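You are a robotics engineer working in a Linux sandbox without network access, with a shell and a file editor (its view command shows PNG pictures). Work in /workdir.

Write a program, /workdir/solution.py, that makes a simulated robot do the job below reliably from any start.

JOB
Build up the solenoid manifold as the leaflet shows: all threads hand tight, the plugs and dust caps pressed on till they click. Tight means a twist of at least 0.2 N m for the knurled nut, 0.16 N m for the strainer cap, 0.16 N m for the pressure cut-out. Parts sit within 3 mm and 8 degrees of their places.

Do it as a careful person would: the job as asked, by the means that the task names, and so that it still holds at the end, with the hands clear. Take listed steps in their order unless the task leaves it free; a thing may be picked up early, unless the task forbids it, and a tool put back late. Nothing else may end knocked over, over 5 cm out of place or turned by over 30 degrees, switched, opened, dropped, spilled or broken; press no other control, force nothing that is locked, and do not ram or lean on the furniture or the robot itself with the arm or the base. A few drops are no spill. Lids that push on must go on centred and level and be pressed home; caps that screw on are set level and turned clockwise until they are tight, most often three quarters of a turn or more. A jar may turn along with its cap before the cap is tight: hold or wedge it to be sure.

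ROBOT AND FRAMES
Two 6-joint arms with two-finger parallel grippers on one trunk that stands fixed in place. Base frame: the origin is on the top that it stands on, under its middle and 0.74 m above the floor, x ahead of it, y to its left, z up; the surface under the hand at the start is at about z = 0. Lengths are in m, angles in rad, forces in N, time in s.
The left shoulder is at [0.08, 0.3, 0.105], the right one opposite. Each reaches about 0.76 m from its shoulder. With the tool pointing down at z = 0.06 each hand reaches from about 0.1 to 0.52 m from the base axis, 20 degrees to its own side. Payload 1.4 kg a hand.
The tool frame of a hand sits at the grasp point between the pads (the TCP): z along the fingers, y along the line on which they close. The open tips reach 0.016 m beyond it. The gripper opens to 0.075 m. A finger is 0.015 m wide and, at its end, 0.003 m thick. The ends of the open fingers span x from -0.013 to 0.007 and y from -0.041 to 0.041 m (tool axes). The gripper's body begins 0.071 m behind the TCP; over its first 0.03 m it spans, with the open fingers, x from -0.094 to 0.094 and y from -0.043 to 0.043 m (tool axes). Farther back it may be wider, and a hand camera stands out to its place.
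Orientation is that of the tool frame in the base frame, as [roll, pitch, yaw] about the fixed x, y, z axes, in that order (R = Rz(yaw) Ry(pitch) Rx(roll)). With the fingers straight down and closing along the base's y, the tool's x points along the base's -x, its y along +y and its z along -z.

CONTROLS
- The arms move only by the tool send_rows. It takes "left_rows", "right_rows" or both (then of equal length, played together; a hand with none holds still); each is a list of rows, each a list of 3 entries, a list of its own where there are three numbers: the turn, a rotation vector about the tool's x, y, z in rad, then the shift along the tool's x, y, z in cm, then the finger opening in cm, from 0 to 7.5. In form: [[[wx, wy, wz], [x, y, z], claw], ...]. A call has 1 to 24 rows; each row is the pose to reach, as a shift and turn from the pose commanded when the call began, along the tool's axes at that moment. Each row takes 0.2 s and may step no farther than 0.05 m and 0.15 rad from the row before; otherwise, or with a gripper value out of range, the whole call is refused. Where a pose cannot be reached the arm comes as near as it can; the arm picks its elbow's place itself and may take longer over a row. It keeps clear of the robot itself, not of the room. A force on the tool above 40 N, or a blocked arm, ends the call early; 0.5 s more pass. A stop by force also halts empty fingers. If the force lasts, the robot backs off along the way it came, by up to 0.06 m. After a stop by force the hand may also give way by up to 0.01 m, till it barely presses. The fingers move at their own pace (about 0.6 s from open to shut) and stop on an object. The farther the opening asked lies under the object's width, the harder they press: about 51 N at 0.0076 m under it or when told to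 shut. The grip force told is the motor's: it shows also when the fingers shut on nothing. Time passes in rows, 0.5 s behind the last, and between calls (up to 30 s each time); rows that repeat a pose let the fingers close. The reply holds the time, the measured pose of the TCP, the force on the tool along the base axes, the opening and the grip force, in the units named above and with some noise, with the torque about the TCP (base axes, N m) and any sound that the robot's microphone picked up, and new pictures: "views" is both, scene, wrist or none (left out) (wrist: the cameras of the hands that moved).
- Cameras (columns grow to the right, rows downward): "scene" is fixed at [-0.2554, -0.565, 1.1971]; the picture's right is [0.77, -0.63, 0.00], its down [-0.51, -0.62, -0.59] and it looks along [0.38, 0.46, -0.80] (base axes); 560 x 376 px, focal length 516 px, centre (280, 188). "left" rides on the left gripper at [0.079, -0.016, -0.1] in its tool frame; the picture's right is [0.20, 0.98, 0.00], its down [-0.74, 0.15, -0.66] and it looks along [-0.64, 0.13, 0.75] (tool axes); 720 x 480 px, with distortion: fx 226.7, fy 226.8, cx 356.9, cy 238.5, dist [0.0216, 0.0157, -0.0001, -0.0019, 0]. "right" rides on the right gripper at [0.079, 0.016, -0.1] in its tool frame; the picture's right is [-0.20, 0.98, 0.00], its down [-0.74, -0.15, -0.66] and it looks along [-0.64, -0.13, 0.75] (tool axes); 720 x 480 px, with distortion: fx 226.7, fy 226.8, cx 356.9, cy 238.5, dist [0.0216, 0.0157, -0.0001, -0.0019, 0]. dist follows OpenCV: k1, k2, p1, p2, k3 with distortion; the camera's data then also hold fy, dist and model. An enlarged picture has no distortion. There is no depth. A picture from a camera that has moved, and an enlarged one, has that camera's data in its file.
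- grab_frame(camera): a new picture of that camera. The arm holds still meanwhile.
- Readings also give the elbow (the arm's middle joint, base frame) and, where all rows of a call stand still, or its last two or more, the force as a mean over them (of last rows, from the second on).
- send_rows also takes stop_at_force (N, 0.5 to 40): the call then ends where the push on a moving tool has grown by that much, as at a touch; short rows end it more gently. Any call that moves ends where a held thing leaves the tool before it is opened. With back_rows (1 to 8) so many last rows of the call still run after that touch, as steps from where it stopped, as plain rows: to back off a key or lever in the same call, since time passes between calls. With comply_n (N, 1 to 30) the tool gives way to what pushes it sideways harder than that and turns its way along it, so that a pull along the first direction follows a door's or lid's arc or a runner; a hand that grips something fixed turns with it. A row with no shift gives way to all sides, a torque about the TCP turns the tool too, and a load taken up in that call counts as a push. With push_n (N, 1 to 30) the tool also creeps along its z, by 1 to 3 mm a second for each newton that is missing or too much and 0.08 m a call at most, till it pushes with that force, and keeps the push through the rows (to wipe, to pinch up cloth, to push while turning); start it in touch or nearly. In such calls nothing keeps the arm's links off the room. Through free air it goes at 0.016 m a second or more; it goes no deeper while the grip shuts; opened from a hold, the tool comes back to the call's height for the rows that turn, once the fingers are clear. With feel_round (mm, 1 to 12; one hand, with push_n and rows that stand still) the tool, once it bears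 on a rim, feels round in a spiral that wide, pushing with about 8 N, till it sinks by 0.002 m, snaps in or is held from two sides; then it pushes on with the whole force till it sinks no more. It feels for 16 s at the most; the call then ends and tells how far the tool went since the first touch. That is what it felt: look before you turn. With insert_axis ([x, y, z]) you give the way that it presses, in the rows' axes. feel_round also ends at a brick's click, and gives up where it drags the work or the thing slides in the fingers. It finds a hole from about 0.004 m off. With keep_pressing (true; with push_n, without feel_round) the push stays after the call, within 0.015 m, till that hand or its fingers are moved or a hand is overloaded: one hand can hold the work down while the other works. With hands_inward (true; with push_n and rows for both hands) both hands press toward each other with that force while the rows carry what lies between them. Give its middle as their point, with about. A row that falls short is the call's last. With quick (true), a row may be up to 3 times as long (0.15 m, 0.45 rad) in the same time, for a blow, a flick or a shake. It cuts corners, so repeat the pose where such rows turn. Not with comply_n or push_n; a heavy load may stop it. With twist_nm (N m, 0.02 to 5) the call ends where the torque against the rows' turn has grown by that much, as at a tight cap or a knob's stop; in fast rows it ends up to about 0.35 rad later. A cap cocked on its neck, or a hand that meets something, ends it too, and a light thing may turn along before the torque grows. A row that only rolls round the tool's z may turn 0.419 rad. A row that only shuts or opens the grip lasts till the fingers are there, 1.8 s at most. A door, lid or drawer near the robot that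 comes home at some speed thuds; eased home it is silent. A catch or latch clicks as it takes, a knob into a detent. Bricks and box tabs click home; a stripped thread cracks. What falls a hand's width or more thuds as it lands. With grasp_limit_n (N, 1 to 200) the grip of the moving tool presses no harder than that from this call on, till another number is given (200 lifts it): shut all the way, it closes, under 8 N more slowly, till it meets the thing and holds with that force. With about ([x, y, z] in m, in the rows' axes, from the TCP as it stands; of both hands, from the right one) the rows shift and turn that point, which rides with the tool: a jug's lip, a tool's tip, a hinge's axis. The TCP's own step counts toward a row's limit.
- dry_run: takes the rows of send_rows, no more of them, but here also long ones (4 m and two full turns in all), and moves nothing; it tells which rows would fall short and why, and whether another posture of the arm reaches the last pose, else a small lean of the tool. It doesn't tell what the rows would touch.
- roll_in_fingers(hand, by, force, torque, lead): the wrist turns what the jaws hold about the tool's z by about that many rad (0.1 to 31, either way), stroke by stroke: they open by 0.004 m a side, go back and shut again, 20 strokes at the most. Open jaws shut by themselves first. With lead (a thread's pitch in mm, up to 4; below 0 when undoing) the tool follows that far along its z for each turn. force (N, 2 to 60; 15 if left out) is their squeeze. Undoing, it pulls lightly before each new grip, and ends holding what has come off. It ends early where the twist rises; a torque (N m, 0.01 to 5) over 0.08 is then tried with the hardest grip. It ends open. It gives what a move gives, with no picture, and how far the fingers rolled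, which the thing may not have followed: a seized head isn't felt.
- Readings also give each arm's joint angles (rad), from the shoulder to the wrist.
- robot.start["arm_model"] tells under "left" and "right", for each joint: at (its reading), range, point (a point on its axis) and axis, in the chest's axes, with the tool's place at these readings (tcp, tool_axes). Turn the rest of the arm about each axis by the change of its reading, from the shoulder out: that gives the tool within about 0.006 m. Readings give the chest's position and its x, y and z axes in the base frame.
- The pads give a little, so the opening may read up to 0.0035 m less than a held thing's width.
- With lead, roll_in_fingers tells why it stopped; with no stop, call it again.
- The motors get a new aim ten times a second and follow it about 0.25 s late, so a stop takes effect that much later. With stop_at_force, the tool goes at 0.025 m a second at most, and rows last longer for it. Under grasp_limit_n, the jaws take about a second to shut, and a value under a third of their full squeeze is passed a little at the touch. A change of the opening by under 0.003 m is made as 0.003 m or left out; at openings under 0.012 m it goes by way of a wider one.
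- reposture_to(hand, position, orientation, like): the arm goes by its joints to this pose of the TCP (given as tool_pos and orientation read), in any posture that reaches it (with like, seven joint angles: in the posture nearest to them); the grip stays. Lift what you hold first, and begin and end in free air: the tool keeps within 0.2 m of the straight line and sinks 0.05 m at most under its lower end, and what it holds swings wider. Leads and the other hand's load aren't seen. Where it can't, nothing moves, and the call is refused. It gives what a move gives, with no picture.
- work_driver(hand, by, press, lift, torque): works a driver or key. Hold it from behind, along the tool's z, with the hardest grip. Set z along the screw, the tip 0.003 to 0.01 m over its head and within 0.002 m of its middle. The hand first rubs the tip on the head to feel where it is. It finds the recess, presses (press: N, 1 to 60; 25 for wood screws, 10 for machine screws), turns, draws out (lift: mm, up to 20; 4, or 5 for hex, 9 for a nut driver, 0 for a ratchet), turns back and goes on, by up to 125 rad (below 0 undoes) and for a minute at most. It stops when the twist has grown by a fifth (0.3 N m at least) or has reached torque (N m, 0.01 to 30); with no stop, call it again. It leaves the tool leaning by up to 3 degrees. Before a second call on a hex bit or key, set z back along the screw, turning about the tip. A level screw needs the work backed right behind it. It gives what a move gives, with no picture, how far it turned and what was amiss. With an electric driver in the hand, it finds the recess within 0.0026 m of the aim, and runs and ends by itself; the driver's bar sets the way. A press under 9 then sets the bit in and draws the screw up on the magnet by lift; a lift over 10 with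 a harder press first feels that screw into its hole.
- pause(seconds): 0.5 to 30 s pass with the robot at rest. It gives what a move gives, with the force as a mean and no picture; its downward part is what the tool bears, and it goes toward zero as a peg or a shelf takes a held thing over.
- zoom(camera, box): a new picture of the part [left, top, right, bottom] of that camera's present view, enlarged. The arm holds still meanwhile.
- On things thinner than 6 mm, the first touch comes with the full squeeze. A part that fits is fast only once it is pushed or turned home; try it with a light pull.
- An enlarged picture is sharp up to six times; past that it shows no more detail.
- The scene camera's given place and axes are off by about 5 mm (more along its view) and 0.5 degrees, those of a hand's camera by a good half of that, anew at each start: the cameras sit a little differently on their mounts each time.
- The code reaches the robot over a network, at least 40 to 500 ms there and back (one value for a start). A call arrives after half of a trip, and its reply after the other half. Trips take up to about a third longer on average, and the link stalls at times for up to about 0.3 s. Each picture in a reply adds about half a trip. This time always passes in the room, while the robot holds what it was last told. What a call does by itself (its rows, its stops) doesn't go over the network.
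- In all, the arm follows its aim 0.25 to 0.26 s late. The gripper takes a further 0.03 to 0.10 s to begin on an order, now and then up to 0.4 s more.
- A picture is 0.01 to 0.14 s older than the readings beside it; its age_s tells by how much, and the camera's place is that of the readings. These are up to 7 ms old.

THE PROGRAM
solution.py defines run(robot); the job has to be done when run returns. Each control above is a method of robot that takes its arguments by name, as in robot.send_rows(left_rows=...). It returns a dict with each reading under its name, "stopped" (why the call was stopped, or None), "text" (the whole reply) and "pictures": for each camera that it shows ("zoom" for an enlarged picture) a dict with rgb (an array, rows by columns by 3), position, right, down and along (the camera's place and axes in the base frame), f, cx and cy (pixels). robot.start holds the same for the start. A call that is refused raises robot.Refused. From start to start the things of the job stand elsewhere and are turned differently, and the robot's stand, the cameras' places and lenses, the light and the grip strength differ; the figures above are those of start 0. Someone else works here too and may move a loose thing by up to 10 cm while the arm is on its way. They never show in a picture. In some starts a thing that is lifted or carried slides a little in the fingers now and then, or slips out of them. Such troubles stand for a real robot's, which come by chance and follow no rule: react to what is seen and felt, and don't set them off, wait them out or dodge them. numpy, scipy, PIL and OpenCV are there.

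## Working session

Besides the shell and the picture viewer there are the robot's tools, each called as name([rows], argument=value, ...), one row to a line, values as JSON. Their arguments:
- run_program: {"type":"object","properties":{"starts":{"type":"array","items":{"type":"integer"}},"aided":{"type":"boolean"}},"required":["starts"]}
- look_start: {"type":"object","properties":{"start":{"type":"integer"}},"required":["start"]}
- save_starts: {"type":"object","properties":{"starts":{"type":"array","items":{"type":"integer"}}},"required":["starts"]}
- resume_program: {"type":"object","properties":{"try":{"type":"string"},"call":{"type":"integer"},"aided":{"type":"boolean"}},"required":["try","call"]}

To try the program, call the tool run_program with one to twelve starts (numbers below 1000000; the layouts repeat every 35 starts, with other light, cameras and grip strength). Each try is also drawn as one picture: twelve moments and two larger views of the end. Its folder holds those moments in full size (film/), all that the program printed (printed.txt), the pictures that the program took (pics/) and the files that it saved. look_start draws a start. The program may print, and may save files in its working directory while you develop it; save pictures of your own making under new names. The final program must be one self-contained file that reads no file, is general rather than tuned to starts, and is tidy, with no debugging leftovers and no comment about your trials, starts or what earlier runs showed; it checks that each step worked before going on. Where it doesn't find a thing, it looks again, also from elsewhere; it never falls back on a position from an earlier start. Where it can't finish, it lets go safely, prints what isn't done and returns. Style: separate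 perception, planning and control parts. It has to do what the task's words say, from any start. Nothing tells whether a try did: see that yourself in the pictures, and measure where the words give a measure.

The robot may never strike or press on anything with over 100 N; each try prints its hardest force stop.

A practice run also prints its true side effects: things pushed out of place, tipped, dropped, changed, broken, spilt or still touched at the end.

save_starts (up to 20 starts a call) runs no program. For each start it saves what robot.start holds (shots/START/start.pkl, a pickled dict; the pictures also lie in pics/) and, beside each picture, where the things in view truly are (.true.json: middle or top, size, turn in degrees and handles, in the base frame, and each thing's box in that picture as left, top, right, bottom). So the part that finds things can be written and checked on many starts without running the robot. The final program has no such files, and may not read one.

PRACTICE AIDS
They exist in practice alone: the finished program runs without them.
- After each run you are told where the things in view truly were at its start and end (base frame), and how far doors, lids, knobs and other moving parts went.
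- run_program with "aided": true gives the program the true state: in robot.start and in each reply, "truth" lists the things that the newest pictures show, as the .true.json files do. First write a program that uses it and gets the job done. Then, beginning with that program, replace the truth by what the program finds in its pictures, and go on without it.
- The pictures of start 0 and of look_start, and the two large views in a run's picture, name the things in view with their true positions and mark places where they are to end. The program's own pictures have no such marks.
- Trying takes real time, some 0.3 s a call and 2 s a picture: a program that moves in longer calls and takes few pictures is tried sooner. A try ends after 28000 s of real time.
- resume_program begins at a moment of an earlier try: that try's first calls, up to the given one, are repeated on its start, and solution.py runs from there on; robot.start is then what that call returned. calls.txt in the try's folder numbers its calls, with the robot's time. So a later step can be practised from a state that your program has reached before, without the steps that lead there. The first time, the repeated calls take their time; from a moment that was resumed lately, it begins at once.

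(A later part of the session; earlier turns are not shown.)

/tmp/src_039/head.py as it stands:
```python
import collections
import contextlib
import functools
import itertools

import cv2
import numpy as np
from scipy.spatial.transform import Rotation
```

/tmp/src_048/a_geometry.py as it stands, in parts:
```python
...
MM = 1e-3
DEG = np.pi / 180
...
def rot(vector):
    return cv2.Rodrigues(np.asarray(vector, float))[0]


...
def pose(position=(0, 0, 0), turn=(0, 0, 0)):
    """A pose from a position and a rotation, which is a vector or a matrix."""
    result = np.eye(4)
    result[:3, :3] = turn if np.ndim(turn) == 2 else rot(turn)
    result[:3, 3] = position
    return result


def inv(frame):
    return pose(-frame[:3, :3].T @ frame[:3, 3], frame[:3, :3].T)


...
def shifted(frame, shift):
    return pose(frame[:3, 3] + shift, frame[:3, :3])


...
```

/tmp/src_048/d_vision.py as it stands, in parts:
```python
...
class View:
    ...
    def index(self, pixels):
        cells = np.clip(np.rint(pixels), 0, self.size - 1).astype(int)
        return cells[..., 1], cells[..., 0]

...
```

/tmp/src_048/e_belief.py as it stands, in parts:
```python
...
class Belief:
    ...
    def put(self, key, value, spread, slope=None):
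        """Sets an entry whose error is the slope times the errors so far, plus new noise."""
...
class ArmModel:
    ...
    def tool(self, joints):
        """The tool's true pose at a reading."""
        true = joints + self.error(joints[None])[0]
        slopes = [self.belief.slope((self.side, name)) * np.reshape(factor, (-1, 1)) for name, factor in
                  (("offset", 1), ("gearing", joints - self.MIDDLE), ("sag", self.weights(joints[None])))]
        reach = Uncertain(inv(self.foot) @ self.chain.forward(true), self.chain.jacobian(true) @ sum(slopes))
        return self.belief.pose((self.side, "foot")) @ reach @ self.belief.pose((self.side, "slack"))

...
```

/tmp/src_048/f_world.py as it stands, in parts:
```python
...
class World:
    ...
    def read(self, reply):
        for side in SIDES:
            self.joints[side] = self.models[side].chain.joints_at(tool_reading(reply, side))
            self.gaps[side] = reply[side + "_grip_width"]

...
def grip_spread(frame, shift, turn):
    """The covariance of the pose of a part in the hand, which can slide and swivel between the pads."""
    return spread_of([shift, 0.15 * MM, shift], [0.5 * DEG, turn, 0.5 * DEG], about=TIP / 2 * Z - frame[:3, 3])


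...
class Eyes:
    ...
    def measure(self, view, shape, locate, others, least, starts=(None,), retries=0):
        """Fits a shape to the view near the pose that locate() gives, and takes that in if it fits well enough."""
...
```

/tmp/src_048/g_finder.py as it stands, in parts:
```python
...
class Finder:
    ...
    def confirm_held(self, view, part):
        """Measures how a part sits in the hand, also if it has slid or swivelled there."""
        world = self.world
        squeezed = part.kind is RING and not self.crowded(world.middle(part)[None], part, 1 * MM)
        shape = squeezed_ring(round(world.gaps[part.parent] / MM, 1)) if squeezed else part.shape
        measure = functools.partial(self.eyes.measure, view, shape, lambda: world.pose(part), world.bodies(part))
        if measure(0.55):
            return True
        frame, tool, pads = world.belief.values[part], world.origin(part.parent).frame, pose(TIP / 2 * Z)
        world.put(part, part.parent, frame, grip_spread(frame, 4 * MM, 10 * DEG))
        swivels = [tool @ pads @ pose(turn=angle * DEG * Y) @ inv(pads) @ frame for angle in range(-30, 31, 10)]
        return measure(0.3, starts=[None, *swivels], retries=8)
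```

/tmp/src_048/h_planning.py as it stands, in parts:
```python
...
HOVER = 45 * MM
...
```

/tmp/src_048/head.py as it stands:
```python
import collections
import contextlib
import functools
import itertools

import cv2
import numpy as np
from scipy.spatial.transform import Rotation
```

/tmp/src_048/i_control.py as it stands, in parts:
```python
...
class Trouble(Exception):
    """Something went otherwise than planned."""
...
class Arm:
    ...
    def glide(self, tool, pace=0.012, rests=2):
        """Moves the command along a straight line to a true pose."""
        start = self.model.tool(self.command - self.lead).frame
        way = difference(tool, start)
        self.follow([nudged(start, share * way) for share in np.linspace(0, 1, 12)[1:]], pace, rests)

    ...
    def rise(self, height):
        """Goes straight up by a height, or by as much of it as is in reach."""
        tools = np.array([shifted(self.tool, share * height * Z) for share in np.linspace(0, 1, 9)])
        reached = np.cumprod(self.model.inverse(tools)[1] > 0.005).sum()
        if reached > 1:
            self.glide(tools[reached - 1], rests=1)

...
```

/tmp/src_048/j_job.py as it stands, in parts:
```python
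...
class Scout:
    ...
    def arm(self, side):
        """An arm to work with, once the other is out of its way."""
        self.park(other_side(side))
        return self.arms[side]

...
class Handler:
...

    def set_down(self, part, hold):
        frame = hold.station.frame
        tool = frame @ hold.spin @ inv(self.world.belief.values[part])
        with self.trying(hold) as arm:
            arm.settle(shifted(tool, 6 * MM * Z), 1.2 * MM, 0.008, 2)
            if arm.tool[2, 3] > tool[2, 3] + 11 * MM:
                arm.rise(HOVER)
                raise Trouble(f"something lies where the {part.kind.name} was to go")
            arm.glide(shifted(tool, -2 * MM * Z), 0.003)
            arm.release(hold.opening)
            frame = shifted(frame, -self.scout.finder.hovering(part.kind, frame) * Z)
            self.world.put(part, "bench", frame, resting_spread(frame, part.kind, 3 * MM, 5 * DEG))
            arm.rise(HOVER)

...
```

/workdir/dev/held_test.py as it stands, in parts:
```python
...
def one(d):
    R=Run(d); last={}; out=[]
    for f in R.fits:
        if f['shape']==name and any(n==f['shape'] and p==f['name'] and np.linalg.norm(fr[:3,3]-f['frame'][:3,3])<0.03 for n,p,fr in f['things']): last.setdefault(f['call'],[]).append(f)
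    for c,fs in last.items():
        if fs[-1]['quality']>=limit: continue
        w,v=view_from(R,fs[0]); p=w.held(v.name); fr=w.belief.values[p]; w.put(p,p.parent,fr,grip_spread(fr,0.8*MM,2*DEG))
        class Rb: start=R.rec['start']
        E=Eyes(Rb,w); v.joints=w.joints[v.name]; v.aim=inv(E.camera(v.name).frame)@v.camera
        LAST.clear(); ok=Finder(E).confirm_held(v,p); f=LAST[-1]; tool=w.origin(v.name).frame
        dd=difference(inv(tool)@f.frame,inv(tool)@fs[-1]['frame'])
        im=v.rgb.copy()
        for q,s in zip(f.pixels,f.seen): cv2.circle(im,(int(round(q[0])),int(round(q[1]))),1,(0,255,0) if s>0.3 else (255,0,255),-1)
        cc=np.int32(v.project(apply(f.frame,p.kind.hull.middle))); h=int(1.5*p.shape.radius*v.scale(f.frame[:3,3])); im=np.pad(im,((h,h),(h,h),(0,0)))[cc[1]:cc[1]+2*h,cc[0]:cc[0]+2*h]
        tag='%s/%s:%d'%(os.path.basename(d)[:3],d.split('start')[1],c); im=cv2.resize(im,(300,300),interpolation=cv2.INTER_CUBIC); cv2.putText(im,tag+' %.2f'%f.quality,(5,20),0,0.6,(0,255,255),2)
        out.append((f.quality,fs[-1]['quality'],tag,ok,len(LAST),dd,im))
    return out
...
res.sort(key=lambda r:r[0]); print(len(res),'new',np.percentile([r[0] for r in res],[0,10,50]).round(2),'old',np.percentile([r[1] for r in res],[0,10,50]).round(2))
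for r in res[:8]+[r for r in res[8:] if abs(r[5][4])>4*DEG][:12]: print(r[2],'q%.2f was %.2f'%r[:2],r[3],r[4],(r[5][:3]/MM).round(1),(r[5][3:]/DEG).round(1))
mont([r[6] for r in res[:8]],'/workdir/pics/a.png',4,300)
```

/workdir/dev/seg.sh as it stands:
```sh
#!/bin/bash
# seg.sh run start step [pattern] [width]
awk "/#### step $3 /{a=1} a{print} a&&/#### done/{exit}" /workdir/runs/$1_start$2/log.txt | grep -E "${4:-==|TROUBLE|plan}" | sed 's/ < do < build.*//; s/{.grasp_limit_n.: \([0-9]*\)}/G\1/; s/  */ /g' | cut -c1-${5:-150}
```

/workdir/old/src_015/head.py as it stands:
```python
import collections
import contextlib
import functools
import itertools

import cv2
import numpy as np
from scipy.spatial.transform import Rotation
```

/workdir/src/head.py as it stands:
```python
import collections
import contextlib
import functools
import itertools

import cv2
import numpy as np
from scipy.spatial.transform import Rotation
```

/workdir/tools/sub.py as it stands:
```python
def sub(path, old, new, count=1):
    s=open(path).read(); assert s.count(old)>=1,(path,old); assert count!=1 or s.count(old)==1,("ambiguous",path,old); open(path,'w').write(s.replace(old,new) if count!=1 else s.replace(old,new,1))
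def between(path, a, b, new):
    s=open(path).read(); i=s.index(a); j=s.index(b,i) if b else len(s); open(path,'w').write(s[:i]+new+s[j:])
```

View /workdir/pics/a.png

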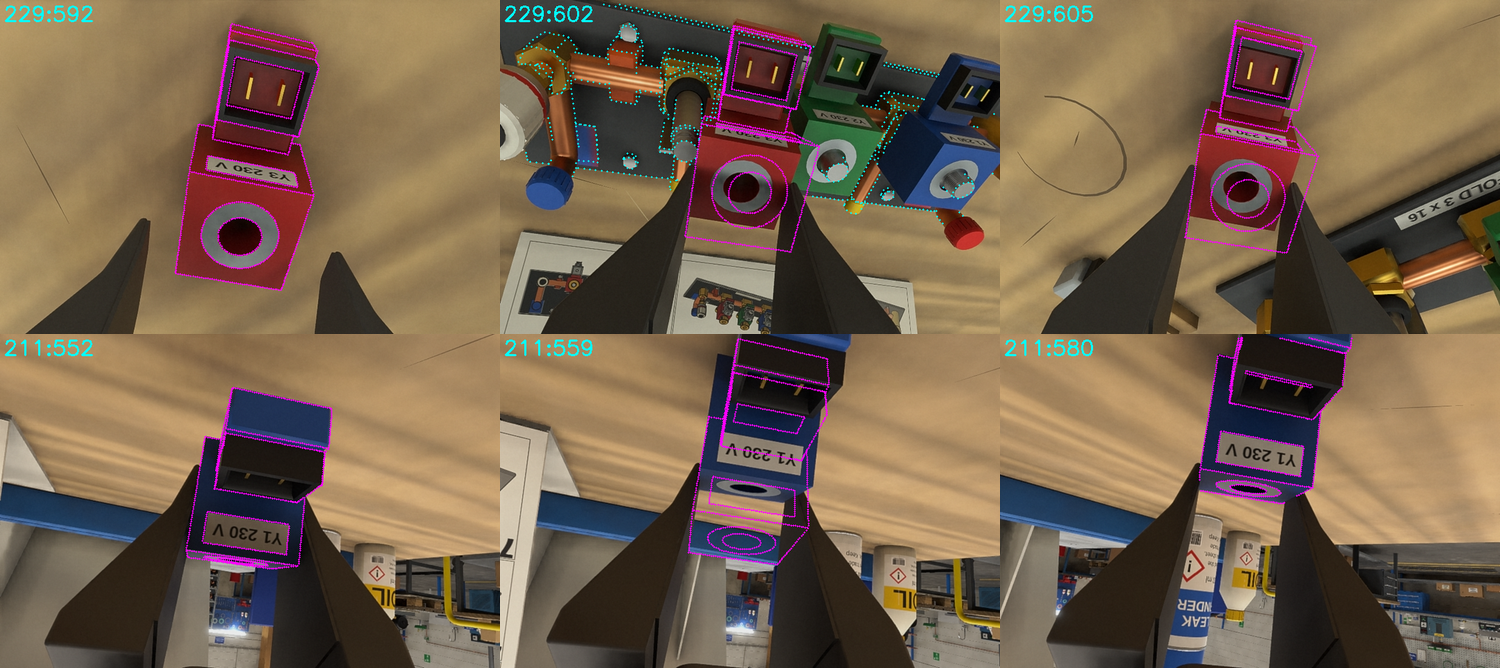

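```bash
cd /workdir && python3 - <<'E'
exec(open('tools/sub.py').read())
sub('src/g_finder.py','''grip_spread(frame, 4 * MM, 10 * DEG))
        swivels = [tool @ pads @ pose(turn=angle * DEG * Y) @ inv(pads) @ frame for angle in range(-30, 31, 10)]
        return measure(0.3, starts=[None, *swivels], retries=8)
''','''grip_spread(frame, 4 * MM, 10 * DEG))
        swivels = [tool @ pads @ pose(turn=angle * DEG * Y) @ inv(pads) @ frame for angle in range(-30, 31, 10)]
        if measure(0.45, starts=[None, *swivels], retries=8):
            return True
        world.put(part, part.parent, frame, grip_spread(frame, 10 * MM, 10 * DEG))
        slides = [tool @ shifted(frame, length * MM * rot(slant * DEG * Y) @ Z)
                  for length in range(7, 29, 7) for slant in range(-45, 46, 15)]
        return measure(0.3, starts=[*swivels, *slides], retries=8)
''')
sub('src/j_job.py','''            if arm.tool[2, 3] > tool[2, 3] + 11 * MM:
                arm.rise(HOVER)
                raise Trouble(f"something lies where the {part.kind.name} was to go")
            arm.glide(shifted(tool, -2 * MM * Z), 0.003)
''','''            if arm.tool[2, 3] < tool[2, 3] + 11 * MM:
                arm.glide(shifted(tool, -2 * MM * Z), 0.003)
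            elif len(self.failed_holds) < 4:
                arm.rise(HOVER)
                raise Trouble(f"the {part.kind.name} touches down too early")
''')
sub('src/j_job.py','''    def set_down(self, part, hold):
''','''    def set_down(self, part, hold):
        """Puts a held part on the bench; after several failures, it is let go wherever it touches."""
''')
E
export OMP_NUM_THREADS=1 OPENBLAS_NUM_THREADS=1; sed -i 's/for r in res\[:8\]+\[r for r in res\[8:\] if abs(r\[5\]\[4\])>4\*DEG\]\[:12\]/for r in res[:4]+[r for r in res[4:] if abs(r[5][4])>4*DEG or np.abs(r[5][:3]).max()>3*MM][:5]/' dev/held_test.py; time python3 dev/held_test.py "blue coil" 0.5 048; python3 dev/held_test.py "coil plug" 0.45 038 039 040 048;  python3 dev/held_test.py "seal ring" 0.55 033 038 039 040 048; python3 dev/held_test.py "red coil" 0.5 048
```

```text
28 new [0.35 0.38 0.82] old [0.12 0.17 0.22]
048/211:745 q0.35 was 0.36 True 3 [-2.8 -0.1  1.3] [ 0.1 -2.5  0.1]
048/211:727 q0.35 was 0.31 True 3 [-6.  -0.5 16.3] [1.1 1.9 0.7]
048/211:717 q0.36 was 0.32 True 3 [-0.7 -0.1  4.3] [0.2 2.7 0.1]
048/211:721 q0.39 was 0.34 True 3 [5.1 0.1 6.4] [-0.1 12.2  0.3]
048/211:739 q0.39 was 0.36 True 3 [ 2.5 -0.   7.3] [0.1 8.4 0.2]
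048/211:685 q0.79 was 0.18 True 3 [21.2 -0.2 13.7] [  0.1 -10.6   0. ]
048/211:622 q0.80 was 0.15 True 3 [19.   0.2  6.3] [ 0.1  2.  -0. ]
048/211:692 q0.80 was 0.20 True 3 [20.8 -0.1 16.5] [ 0.2  0.8 -0.2]
048/211:671 q0.80 was 0.12 True 3 [23.4  0.  15.5] [-0. -1.  0.]
65 new [0.34 0.42 0.49] old [0.3  0.35 0.43]
038/111:1029 q0.34 was 0.33 True 3 [0.1 0.  0. ] [0.  0.6 0. ]
040/181:985 q0.36 was 0.30 True 3 [ 0.1  0.  -0.1] [ 0.   0.2 -0. ]
040/181:1063 q0.40 was 0.36 True 3 [-0.1 -0.  -0.1] [ 0.1 -0.6 -0.1]
039/151:1158 q0.41 was 0.34 True 3 [-0.2 -0.   0.1] [-0.  -0.3 -0. ]
038/106:1015 q0.50 was 0.35 True 2 [ 2.1 -0.3 -3.1] [-0.6  1.7  0.1]
039/152:1034 q0.55 was 0.43 True 2 [-3.5 -0.   0.6] [ 0.2 -7.2  0.3]
038/110:1087 q0.60 was 0.35 True 2 [ 4.7 -0.2 -0.5] [ 0.2 12.1  0.3]
038/107:1417 q0.66 was 0.44 True 2 [-3.3  0.  -0. ] [ 0.1 -7.4  0.2]
040/179:1058 q0.68 was 0.39 True 2 [ 4.6 -0.2 -0.6] [ 0.7 12.3  0.4]
19 new [0.38 0.45 0.65] old [0.32 0.38 0.46]
033/19:384 q0.38 was 0.32 True 3 [  4.    0.1 -15.7] [-0.1  0.4 -0.2]
039/152:490 q0.45 was 0.43 True 3 [-0.2 -0.   0.2] [-0.1 -0.2 -0.1]
038/109:522 q0.45 was 0.52 True 3 [ 3.  -0.6 -4.1] [ 0.2  7.5 -0.1]
039/152:492 q0.45 was 0.39 True 3 [0. 0. 0.] [-0.1  0.3  0.2]
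039/152:499 q0.46 was 0.46 True 2 [-1.6  0.1  3.3] [-0.   0.5  0. ]
040/193:492 q0.63 was 0.50 True 1 [-2.7 -0.7  4.5] [ 0.3 -0.5  0.4]
033/15:492 q0.65 was 0.42 True 2 [ 2.5 -1.  -5.8] [  0.4 -10.6   0.3]
033/15:490 q0.66 was 0.38 True 2 [ 2.2 -1.  -5.3] [ 0.6 -9.8  0.3]
033/15:486 q0.67 was 0.41 True 1 [ 1.7 -0.9 -4.5] [ 0.6 -9.1  0.3]
Still running in the background as job /tmp/bash_jobs.1000/ea1fe16553b4 (pid 14516).
real	2m20.938s
user	2m23.196s
sys	0m3.339s
```

```bash
cd /workdir && kill -- -$(cat /tmp/bash_jobs.1000/ea1fe16553b4/pid) 2>/dev/null; python3 - <<'E'
exec(open('tools/sub.py').read())
s=open('src/g_finder.py').read()
i=s.index('        world.put(part, part.parent, frame, grip_spread(frame, 4 * MM, 10 * DEG))')
s=s[:i]+'''        swivels = [tool @ pads @ pose(turn=angle * DEG * Y) @ inv(pads) @ frame for angle in range(-30, 31, 10)]
        slides = [tool @ shifted(frame, length * MM * rot(slant * DEG * Y) @ Z)
                  for length in range(7, 29, 7) for slant in range(-45, 46, 15)]
        for least, doubt, starts in ((0.45, 4 * MM, swivels), (0.5, 10 * MM, slides), (0.3, 4 * MM, swivels)):
            world.put(part, part.parent, frame, grip_spread(frame, doubt, 10 * DEG))
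            if measure(least, starts=[None, *starts], retries=8):
                return True
        return False
'''
open('src/g_finder.py','w').write(s)
sub('dev/held_test.py',"if fs[-1]['quality']>=limit: continue","if fs[-1]['quality']>=limit or len(out)>5: continue")
E
export OMP_NUM_THREADS=1 OPENBLAS_NUM_THREADS=1; python3 dev/held_test.py "blue coil" 0.5 048 | head -4; python3 dev/held_test.py "red coil" 0.5 048 | head -5; for x in "214 14" "224 16" "215 5" "227 6"; do echo "--- $x"; dev/seg.sh 048 $x "==|TROUBLE|plan|cand|AT caught" 130 | head -24; done
```

```text
6 new [0.82 0.82 0.83] old [0.18 0.18 0.22]
048/211:573 q0.82 was 0.18 True 3 [20.7 -0.1 15.5] [  0.2 -10.3  -0.1]
048/211:594 q0.83 was 0.26 True 3 [19.1  0.  16.7] [ 0.   0.1 -0.3]
048/211:601 q0.83 was 0.27 True 3 [19.1  0.2 17.5] [-0.6  0.6  0.2]
6 new [0.67 0.68 0.71] old [0.21 0.22 0.25]
048/229:626 q0.67 was 0.24 True 3 [-2.5  0.2 22.2] [-0.2 10.6  0. ]
048/229:619 q0.68 was 0.24 True 3 [-2.5  0.4 22.6] [-0.5 10.8 -0. ]
048/229:612 q0.70 was 0.21 True 3 [-7.2  0.4 21.7] [-0.1  4.8 -0.1]
048/229:602 q0.72 was 0.27 True 3 [ 0.3  0.1 22.8] [-0.6 18.4 -0. ]
--- 214 14
 plan knurled nut cpu 1.5 r(0.560 -0.105) t-30 o9 c1.3 | r(0.205 0.123) t-29 o9 c0.6 | l(0.207 0.129) t0 o9 c0.3 | l(0.338 0.174) 
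== inspect knurled nut [ 565.8 -102.3 8. ] 1543s
 cand 767 [ 566. -102.] knurled nut up [0. 0. 1.] m491 q0.81 cpu 0.6
 plan knurled nut cpu 1.5 r(0.557 -0.108) t-30 o9 c0.7 | r(0.205 0.123) t-29 o9 c0.6 | l(0.207 0.129) t0 o9 c0.3 | l(0.337 0.174) 
== grasp knurled nut [ 562.2 -104.8 8. ] 1553s
 plan knurled nut cpu 1.3 
== make_room knurled nut [ 560.6 -105.2 38.6] 1569s
== clear knurled nut [ 560.6 -105.2 38.6] 1569s
 plan knurled nut cpu 2.4 r(0.452 -0.188) t-30 o9 c0.6
== carry knurled nut [ 560.6 -105.2 38.6] 1572s
== set_down knurled nut [ 457. -185.4 55.3] 1576s
== inspect knurled nut [ 459. -186. 8.] 1585s
 cand 787 [ 459. -186.] knurled nut up [0. 0. 1.] m535 q0.80 cpu 0.6
 plan knurled nut cpu 1.4 r(0.454 -0.187) t-22 o9 c0.8 | r(0.372 -0.042) t-22 o9 c0.4 | l(0.374 -0.038) t-7 o9 c0.4 | l(0.336 0.17
!! TROUBLE no hand can get at the knurled nut and bring it to its place < next_hold < bring
 plan knurled nut cpu 1.5 r(0.454 -0.187) t-22 o9 c0.8 | r(0.372 -0.042) t-22 o9 c0.4 | l(0.374 -0.038) t-7 o9 c0.4 | l(0.336 0.17
== inspect knurled nut [ 458.8 -185.9 8. ] 1587s
 cand 789 [ 459. -186.] knurled nut up [0. 0. 1.] m611 q0.87 cpu 0.7
 plan knurled nut cpu 1.5 r(0.455 -0.188) t-15 o9 c0.4 | r(0.373 -0.041) t-14 o9 c0.3 | l(0.374 -0.038) t-7 o9 c0.4 | l(0.336 0.17
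== grasp knurled nut [ 458.6 -187.2 8. ] 1593s
 plan knurled nut cpu 1.6 r(0.372 -0.042) t-14 o9 c0.4 | l(0.374 -0.038) t-7 o9 c0.4 | l(0.336 0.173) t-7 o4 c1.4 s2.7
== carry knurled nut [ 455.4 -188.4 45.7] 1610s
== set_down knurled nut [374.8 -40.5 52.8] 1615s
 plan knurled nut cpu 0.1 l(0.374 -0.038) t-7 o9 c1.1 | l(0.336 0.173) t-7 o4 c1.4 s2.7
--- 224 16
 plan coil plug cpu 4.0 r(0.169 -0.312) t22 o9 c2.8 | r(0.121 -0.061) t22 o9 c0.9 | r(0.128 -0.070) t37 o9 c2.0 | r(0.169 -0.109) 
== inspect coil plug [ 169.4 -314.5 12.5] 1990s
 cand 1007 [ 169. -315.] coil plug up [1. 0. 0.] m925 q0.90 cpu 1.0
 plan coil plug cpu 4.2 r(0.168 -0.311) t22 o9 c2.3 | r(0.121 -0.061) t22 o9 c0.9 | r(0.128 -0.070) t37 o9 c2.0 | r(0.169 -0.109) 
== grasp coil plug [ 168.9 -312.8 12.5] 2002s
 plan coil plug cpu 4.0 r(0.121 -0.061) t22 o9 c0.6 | r(0.128 -0.070) t37 o9 c2.0 | r(0.169 -0.109) t-52 o9 c1.5 | r(0.171 -0.099)
== carry coil plug [ 167.6 -313.1 54.2] 2019s
== set_down coil plug [126.2 -59.6 59.7] 2029s
 plan coil plug cpu 3.5 r(0.128 -0.070) t37 o9 c2.7 | r(0.169 -0.046) t-52 o9 c1.4 | r(0.170 -0.036) t-7 o9 c0.3 | r(0.276 -0.036)
== inspect coil plug [123.2 -60.3 12.5] 2037s
 cand 1026 [123. -60.] coil plug up [1. 0. 0.] m847 q0.88 cpu 1.0
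 plan coil plug cpu 3.4 r(0.130 -0.068) t37 o9 c2.2 | r(0.169 -0.046) t-52 o9 c1.4 | r(0.170 -0.036) t-7 o9 c0.3 | r(0.276 -0.036)
== grasp coil plug [124.7 -58.2 12.5] 2044s
 plan coil plug cpu 3.1 r(0.169 -0.045) t-52 o9 c1.1 | r(0.170 -0.036) t-7 o9 c0.3 | r(0.276 -0.036) t-7 o4 c1.3
== carry coil plug [124.8 -57.3 55.4] 2065s
== set_down coil plug [165.7 -38.5 64.3] 2075s
 plan coil plug cpu 0.1 r(0.170 -0.036) t-7 o9 c1.0 | r(0.276 -0.036) t-7 o4 c1.3
== inspect coil plug [165. -39. 18.4] 2083s
 cand 1048 [165. -39.] coil plug up [0. 0. 1.] m814 q0.70 cpu 1.5
 plan coil plug cpu 0.1 r(0.169 -0.038) t-7 o9 c0.5 | r(0.276 -0.036) t-7 o4 c1.3
== grasp coil plug [164. -40.5 18.3] 2088s
 plan coil plug cpu 0.0 r(0.275 -0.036) t-7 o4 c1.3
== carry coil plug [163.6 -44. 58.1] 2102s
== fit_on coil plug [268.8 -34.6 115.2] 2104s
--- 215 5
== search {} ['seal ring']
 cand 245 [339. 486.] seal ring up [0. 0. 1.] m336 q0.76 cpu 0.5
 cand 246 [255. 558.] mesh strainer up [0. 0. 1.] m-0 q0.00 cpu 0.3
== searched; missing []
 plan pressure cut-out cpu 5.0 l(0.289 0.232) t-7 o5 c1.9 | l(0.186 0.013) t-7 o9 c0.3 | l(0.186 0.019) t-44 o9 c0.9 | l(0.167 0.0
== inspect pressure cut-out [284.7 222.8 13.4] 461s
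 cand 249 [285. 223.] pressure cut-out up [1. 0. 0.] m778 q0.75 cpu 0.6
 plan pressure cut-out cpu 4.6 l(0.290 0.232) t0 o3 c1.5 | l(0.190 0.095) t0 o9 c0.4 | l(0.194 0.101) t-44 o9 c1.0 | l(0.167 0.052
== grasp pressure cut-out [286.5 223.2 13.4] 477s
 plan pressure cut-out cpu 4.0 l(0.190 0.094) t0 o9 c0.4 | l(0.194 0.101) t-44 o9 c1.0 | l(0.167 0.052) t45 o9 c1.7 | l(0.164 0.04
== carry pressure cut-out [286.6 222.5 56.4] 500s
== set_down pressure cut-out [187. 87.4 59.3] 507s
 plan pressure cut-out cpu 4.4 l(0.194 0.101) t-44 o9 c1.8 | l(0.190 0.030) t45 o9 c1.0 | l(0.185 0.025) t-7 o9 c0.2 | l(0.327 0.1
== inspect pressure cut-out [186. 87. 13.4] 515s
 cand 269 [186. 87.] pressure cut-out up [1. 0. 0.] m799 q0.82 cpu 0.6
 plan pressure cut-out cpu 4.5 l(0.194 0.101) t-44 o9 c1.3 | l(0.190 0.030) t45 o9 c1.0 | l(0.185 0.025) t-7 o9 c0.2 | l(0.327 0.1
== grasp pressure cut-out [186.1 87.4 13.4] 522s
 plan pressure cut-out cpu 4.3 l(0.169 0.007) t44 o9 c1.0 | l(0.164 0.004) t-7 o9 c0.3 | l(0.327 0.106) t-7 o4 c1.5 s2.7
== carry pressure cut-out [184.4 87.6 53.2] 543s
== set_down pressure cut-out [167.3 3.7 67. ] 555s
 plan pressure cut-out cpu 0.1 l(0.164 0.004) t-7 o9 c1.0 | l(0.327 0.106) t-7 o4 c1.5 s2.7
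== inspect pressure cut-out [165. 3. 23.] 566s
 cand 290 [165. 3.] pressure cut-out up [0. 0. 1.] m560 q0.71 cpu 0.5
 plan pressure cut-out cpu 0.0 l(0.164 0.004) t-7 o9 c0.4 | l(0.327 0.106) t-7 o4 c1.5 s2.7
--- 227 6
 plan seal ring cpu 0.9 r(0.203 -0.013) t0 o9 c1.3 | r(0.324 -0.036) t0 o4 c1.6
== inspect seal ring [203. -13.2 3.8] 577s
 cand 324 [203. -13.] seal ring up [0. 0. 1.] m-0 q0.00 cpu 0.1
!! TROUBLE the seal ring is not where it was < inspect < bring
== search {} ['seal ring']
 cand 327 [228. -99.] seal ring up [0. 0. 1.] m299 q0.84 cpu 0.5
== searched; missing []
 plan seal ring cpu 1.2 r(0.226 -0.106) t0 o9 c1.3 | r(0.324 -0.036) t0 o4 c1.5
== inspect seal ring [ 226.3 -105.7 3.8] 584s
 cand 329 [ 226. -106.] seal ring up [0. 0. 1.] m311 q0.87 cpu 0.3
 plan seal ring cpu 0.3 r(0.227 -0.108) t0 o9 c0.7 | r(0.324 -0.036) t0 o4 c1.6
== grasp seal ring [ 227.1 -107.7 3.8] 588s
 plan seal ring cpu 0.1 r(0.324 -0.036) t0 o4 c1.5
== carry seal ring [ 227.2 -107.4 46.7] 605s
== fit_on seal ring [324. -39.4 120.3] 609s
== looks_seated seal ring [324. -36.4 51.9] 633s
```

```bash
cd /workdir && dev/seg.sh 048 224 16 "==|TROUBLE|AT |fit |zoom" 110 | awk '/== carry coil plug \[163.6/{b=1} b' | head -50; echo; dev/seg.sh 048 224 7 "==|TROUBLE|AT |plan|SEATED" 130 | head -40
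```

```text
== carry coil plug [163.6 -44. 58.1] 2102s
[1060] zoom right
 fit right manifold q0.66 n723 s0.3 | -0.4 -0.9 -0.4 -0.2 0.1 0.1
[1061] zoom right
 fit right manifold q0.51 n657 s0.4 | 0.0 -0.1 -0.4 0.0 0.0 0.0
 fit right green coil q0.75 n364 s0.4 | 0.1 -0.5 -0.2 -0.1 0.1 -0.5
 fit right coil plug q0.72 n513 s0.7 | 0.3 0.2 0.1 0.2 0.1 -0.1
== fit_on coil plug [268.8 -34.6 115.2] 2104s
 AT hover [-0.3 -0.5 81.5] tilt [-0. 0.3] turn 0.00
[1064] zoom right
 fit right manifold q0.61 n624 s0.4 | -0.0 0.1 -0.3 -0.0 0.0 0.0
 fit right green coil q0.76 n350 s0.4 | 0.3 -0.1 -0.1 -0.4 -0.2 -0.2
 fit right coil plug q0.69 n518 s0.5 | 0.2 0.1 0.2 0.1 -0.5 -0.0
 AT hover [ 0.5 0.6 80.5] tilt [ 0. -0.1] turn -0.00
 AT caught [-0.7 1.1 77.4] tilt [ 0.3 -0.3] turn -0.00
 AT stir [-1. 2.4 77.1] tilt [ 0.3 -1. ] turn -0.01
 AT caught [-1.1 2.4 77. ] tilt [ 0.3 -1. ] turn -0.01
 AT stir [-1.6 2.3 77.2] tilt [ 0.7 -0.7] turn -0.01
 AT caught [-1.7 2.1 77.1] tilt [ 0.7 -0.8] turn -0.01
 AT stir [-2.8 1.8 77.3] tilt [ 0.6 -1.1] turn -0.00
!! TROUBLE the coil plug catches on its seat < lower < fit_on
== carry coil plug [272.7 -31.2 105.4] 2137s
[1081] zoom right
 fit right manifold q0.67 n725 s0.1 | -0.1 0.1 0.0 0.0 0.0 0.0
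[1082] zoom right
 fit right manifold q0.56 n641 s0.9 | -0.3 0.1 -0.2 0.0 0.1 0.0
 fit right green coil q0.79 n384 s0.4 | -0.1 -0.4 -0.3 -0.3 0.1 -0.6
 fit right coil plug q0.68 n521 s1.5 | -0.0 0.1 0.0 -0.2 -0.3 -0.0
== fit_on coil plug [270.3 -35.3 114.1] 2138s
 AT hover [-0.5 -0.6 83.2] tilt [-0.2 -0.1] turn -0.00
[1084] zoom right
 fit right manifold q0.58 n630 s2.2 | -0.5 0.3 -0.2 0.0 0.1 0.0
 fit right green coil q0.78 n355 s0.5 | 0.1 -0.0 0.2 -0.4 -0.3 -0.2
 fit right coil plug q0.71 n521 s1.7 | -0.1 0.1 -0.1 0.2 -0.4 0.3
 AT hover [ 0.1 -0.2 80. ] tilt [0. 0.] turn 0.00
 AT lower [-0.1 -0.3 75.6] tilt [0.1 0.1] turn 0.00
[1090] zoom right
 fit right manifold q0.63 n609 s0.1 | -0.0 -0.1 -0.1 -0.0 0.0 0.0
 fit right green coil q0.77 n322 s0.3 | -0.1 -0.1 0.1 0.0 0.2 0.0
 fit right coil plug q0.73 n469 s0.4 | -0.2 0.0 0.1 0.2 0.1 0.2
 AT lower [-0.2 -0.3 75.6] tilt [0.2 0.2] turn 0.00
 AT press True [ 0.2 0. 69. ] tilt [-0.1 0.6] turn -0.00
== looks_seated coil plug [270.1 -35.8 87.3] 2159s
[1098] zoom right
 fit right manifold q0.56 n609 s0.2 | 0.1 -0.1 -0.1 -0.0 0.0 -0.0
 fit right coil plug q0.83 n538 s0.3 | -0.4 0.1 0.3 0.1 0.6 0.3

 plan seal ring cpu 1.5 l(0.024 0.146) t-7 o9 c4.7 | l(0.314 -0.036) t-7 o4 c2.2
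== inspect seal ring [ 24.6 144.4 3.8] 692s
 plan seal ring cpu 1.5 l(0.020 0.147) t-7 o9 c3.9 | l(0.314 -0.036) t-7 o4 c2.2
== grasp seal ring [ 20.6 144.8 3.8] 701s
 plan seal ring cpu 0.1 l(0.314 -0.036) t-7 o4 c2.2
== carry seal ring [ 20.6 145.9 44.7] 718s
== fit_on seal ring [312.6 -37.5 119. ] 721s
!! TROUBLE a pose is out of reach < joints_for < follow < glide < settle < hover < fit_on
 plan seal ring cpu 0.1 l(0.314 -0.036) t-7 o4 c3.3
== carry seal ring [312.7 -39.1 125.5] 724s
== fit_on seal ring [314.3 -38.5 122.9] 725s
!! TROUBLE a pose is out of reach < joints_for < follow < glide < settle < hover < fit_on
== clear seal ring [313.9 -39.7 126.4] 727s
 plan seal ring cpu 1.2 l(0.186 0.025) t-2 o9 c0.7
== carry seal ring [313.9 -39.8 126.3] 728s
== set_down seal ring [187.5 23.3 48.5] 732s
 plan seal ring cpu 0.4 l(0.186 0.022) t7 o9 c1.2 | l(0.314 -0.037) t7 o4 c1.6
== inspect seal ring [186. 24. 3.8] 740s
 plan seal ring cpu 0.2 l(0.187 0.023) t7 o9 c1.1 | l(0.314 -0.037) t7 o4 c1.6
== grasp seal ring [186.3 24.4 3.8] 742s
 plan seal ring cpu 0.0 l(0.314 -0.037) t7 o4 c1.6
== carry seal ring [186.7 25.4 47.5] 759s
== fit_on seal ring [312.7 -37.6 118.5] 763s
 AT hover [ 0.2 -0.4 110.7] tilt [-0. 0.2] turn -0.01
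 AT hover [ 0.1 -0.1 108.6] tilt [-0.1 -0.1] turn 0.00
 AT lower [ -0.3 0.2 101.7] tilt [-0. -0.] turn -0.00
 AT hover [ 0.4 0.2 99.7] tilt [ 0.1 -0.3] turn 0.00
 AT lower [ 0.3 -0.3 67.1] tilt [-0.3 -0. ] turn -0.00
== looks_seated seal ring [315.9 -36.4 51.9] 786s
 SEATED seal ring True [ 0. 0.4 49.4] [ 0.1 0.1 -0. ] sd 1.4 TRUTH seal ring [0.319, -0.036, 0.052] y78.0 t0 [0.048, 0.056]
```

```bash
cd /workdir && ls && wc -l src/*.py && awk 'length>120 {print FILENAME": "FNR}' src/*.py; cat build.sh; diff -r /tmp/src_048 src | head -150
```

```text
__pycache__
build.sh
dev
old
pics
runs
shots
solution.py
src
start0
tools
   222 src/a_geometry.py
   260 src/b_models.py
    79 src/c_kinematics.py
   270 src/d_vision.py
   137 src/e_belief.py
   298 src/f_world.py
   251 src/g_finder.py
   399 src/h_planning.py
     9 src/head.py
   305 src/i_control.py
   456 src/j_job.py
  2686 total
#!/bin/bash
# usage: build.sh [dev files...]  -> solution.py
cd /workdir
python3 - "$@" <<'P'
import sys,glob
parts=[open(f).read().strip('\n') for f in ['src/head.py']+sorted(glob.glob('src/[a-z]_*.py'))+sys.argv[1:]]
open('solution.py','w').write('\n\n\n'.join(parts).replace('Rotation\n\n\n# ===','Rotation\n\n# ===')+'\n')
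P
python3 -m py_compile solution.py && wc -l solution.py
diff -r /tmp/src_048/g_finder.py src/g_finder.py
244d243
<         world.put(part, part.parent, frame, grip_spread(frame, 4 * MM, 10 * DEG))
246c245,251
<         return measure(0.3, starts=[None, *swivels], retries=8)
---
>         slides = [tool @ shifted(frame, length * MM * rot(slant * DEG * Y) @ Z)
>                   for length in range(7, 29, 7) for slant in range(-45, 46, 15)]
>         for least, doubt, starts in ((0.45, 4 * MM, swivels), (0.5, 10 * MM, slides), (0.3, 4 * MM, swivels)):
>             world.put(part, part.parent, frame, grip_spread(frame, doubt, 10 * DEG))
>             if measure(least, starts=[None, *starts], retries=8):
>                 return True
>         return False
diff -r /tmp/src_048/j_job.py src/j_job.py
272a273
>         """Puts a held part on the bench; after several failures, it is let go wherever it touches."""
277c278,280
<             if arm.tool[2, 3] > tool[2, 3] + 11 * MM:
---
>             if arm.tool[2, 3] < tool[2, 3] + 11 * MM:
>                 arm.glide(shifted(tool, -2 * MM * Z), 0.003)
>             elif len(self.failed_holds) < 4:
279,280c282
<                 raise Trouble(f"something lies where the {part.kind.name} was to go")
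<             arm.glide(shifted(tool, -2 * MM * Z), 0.003)
---
>                 raise Trouble(f"the {part.kind.name} touches down too early")
```

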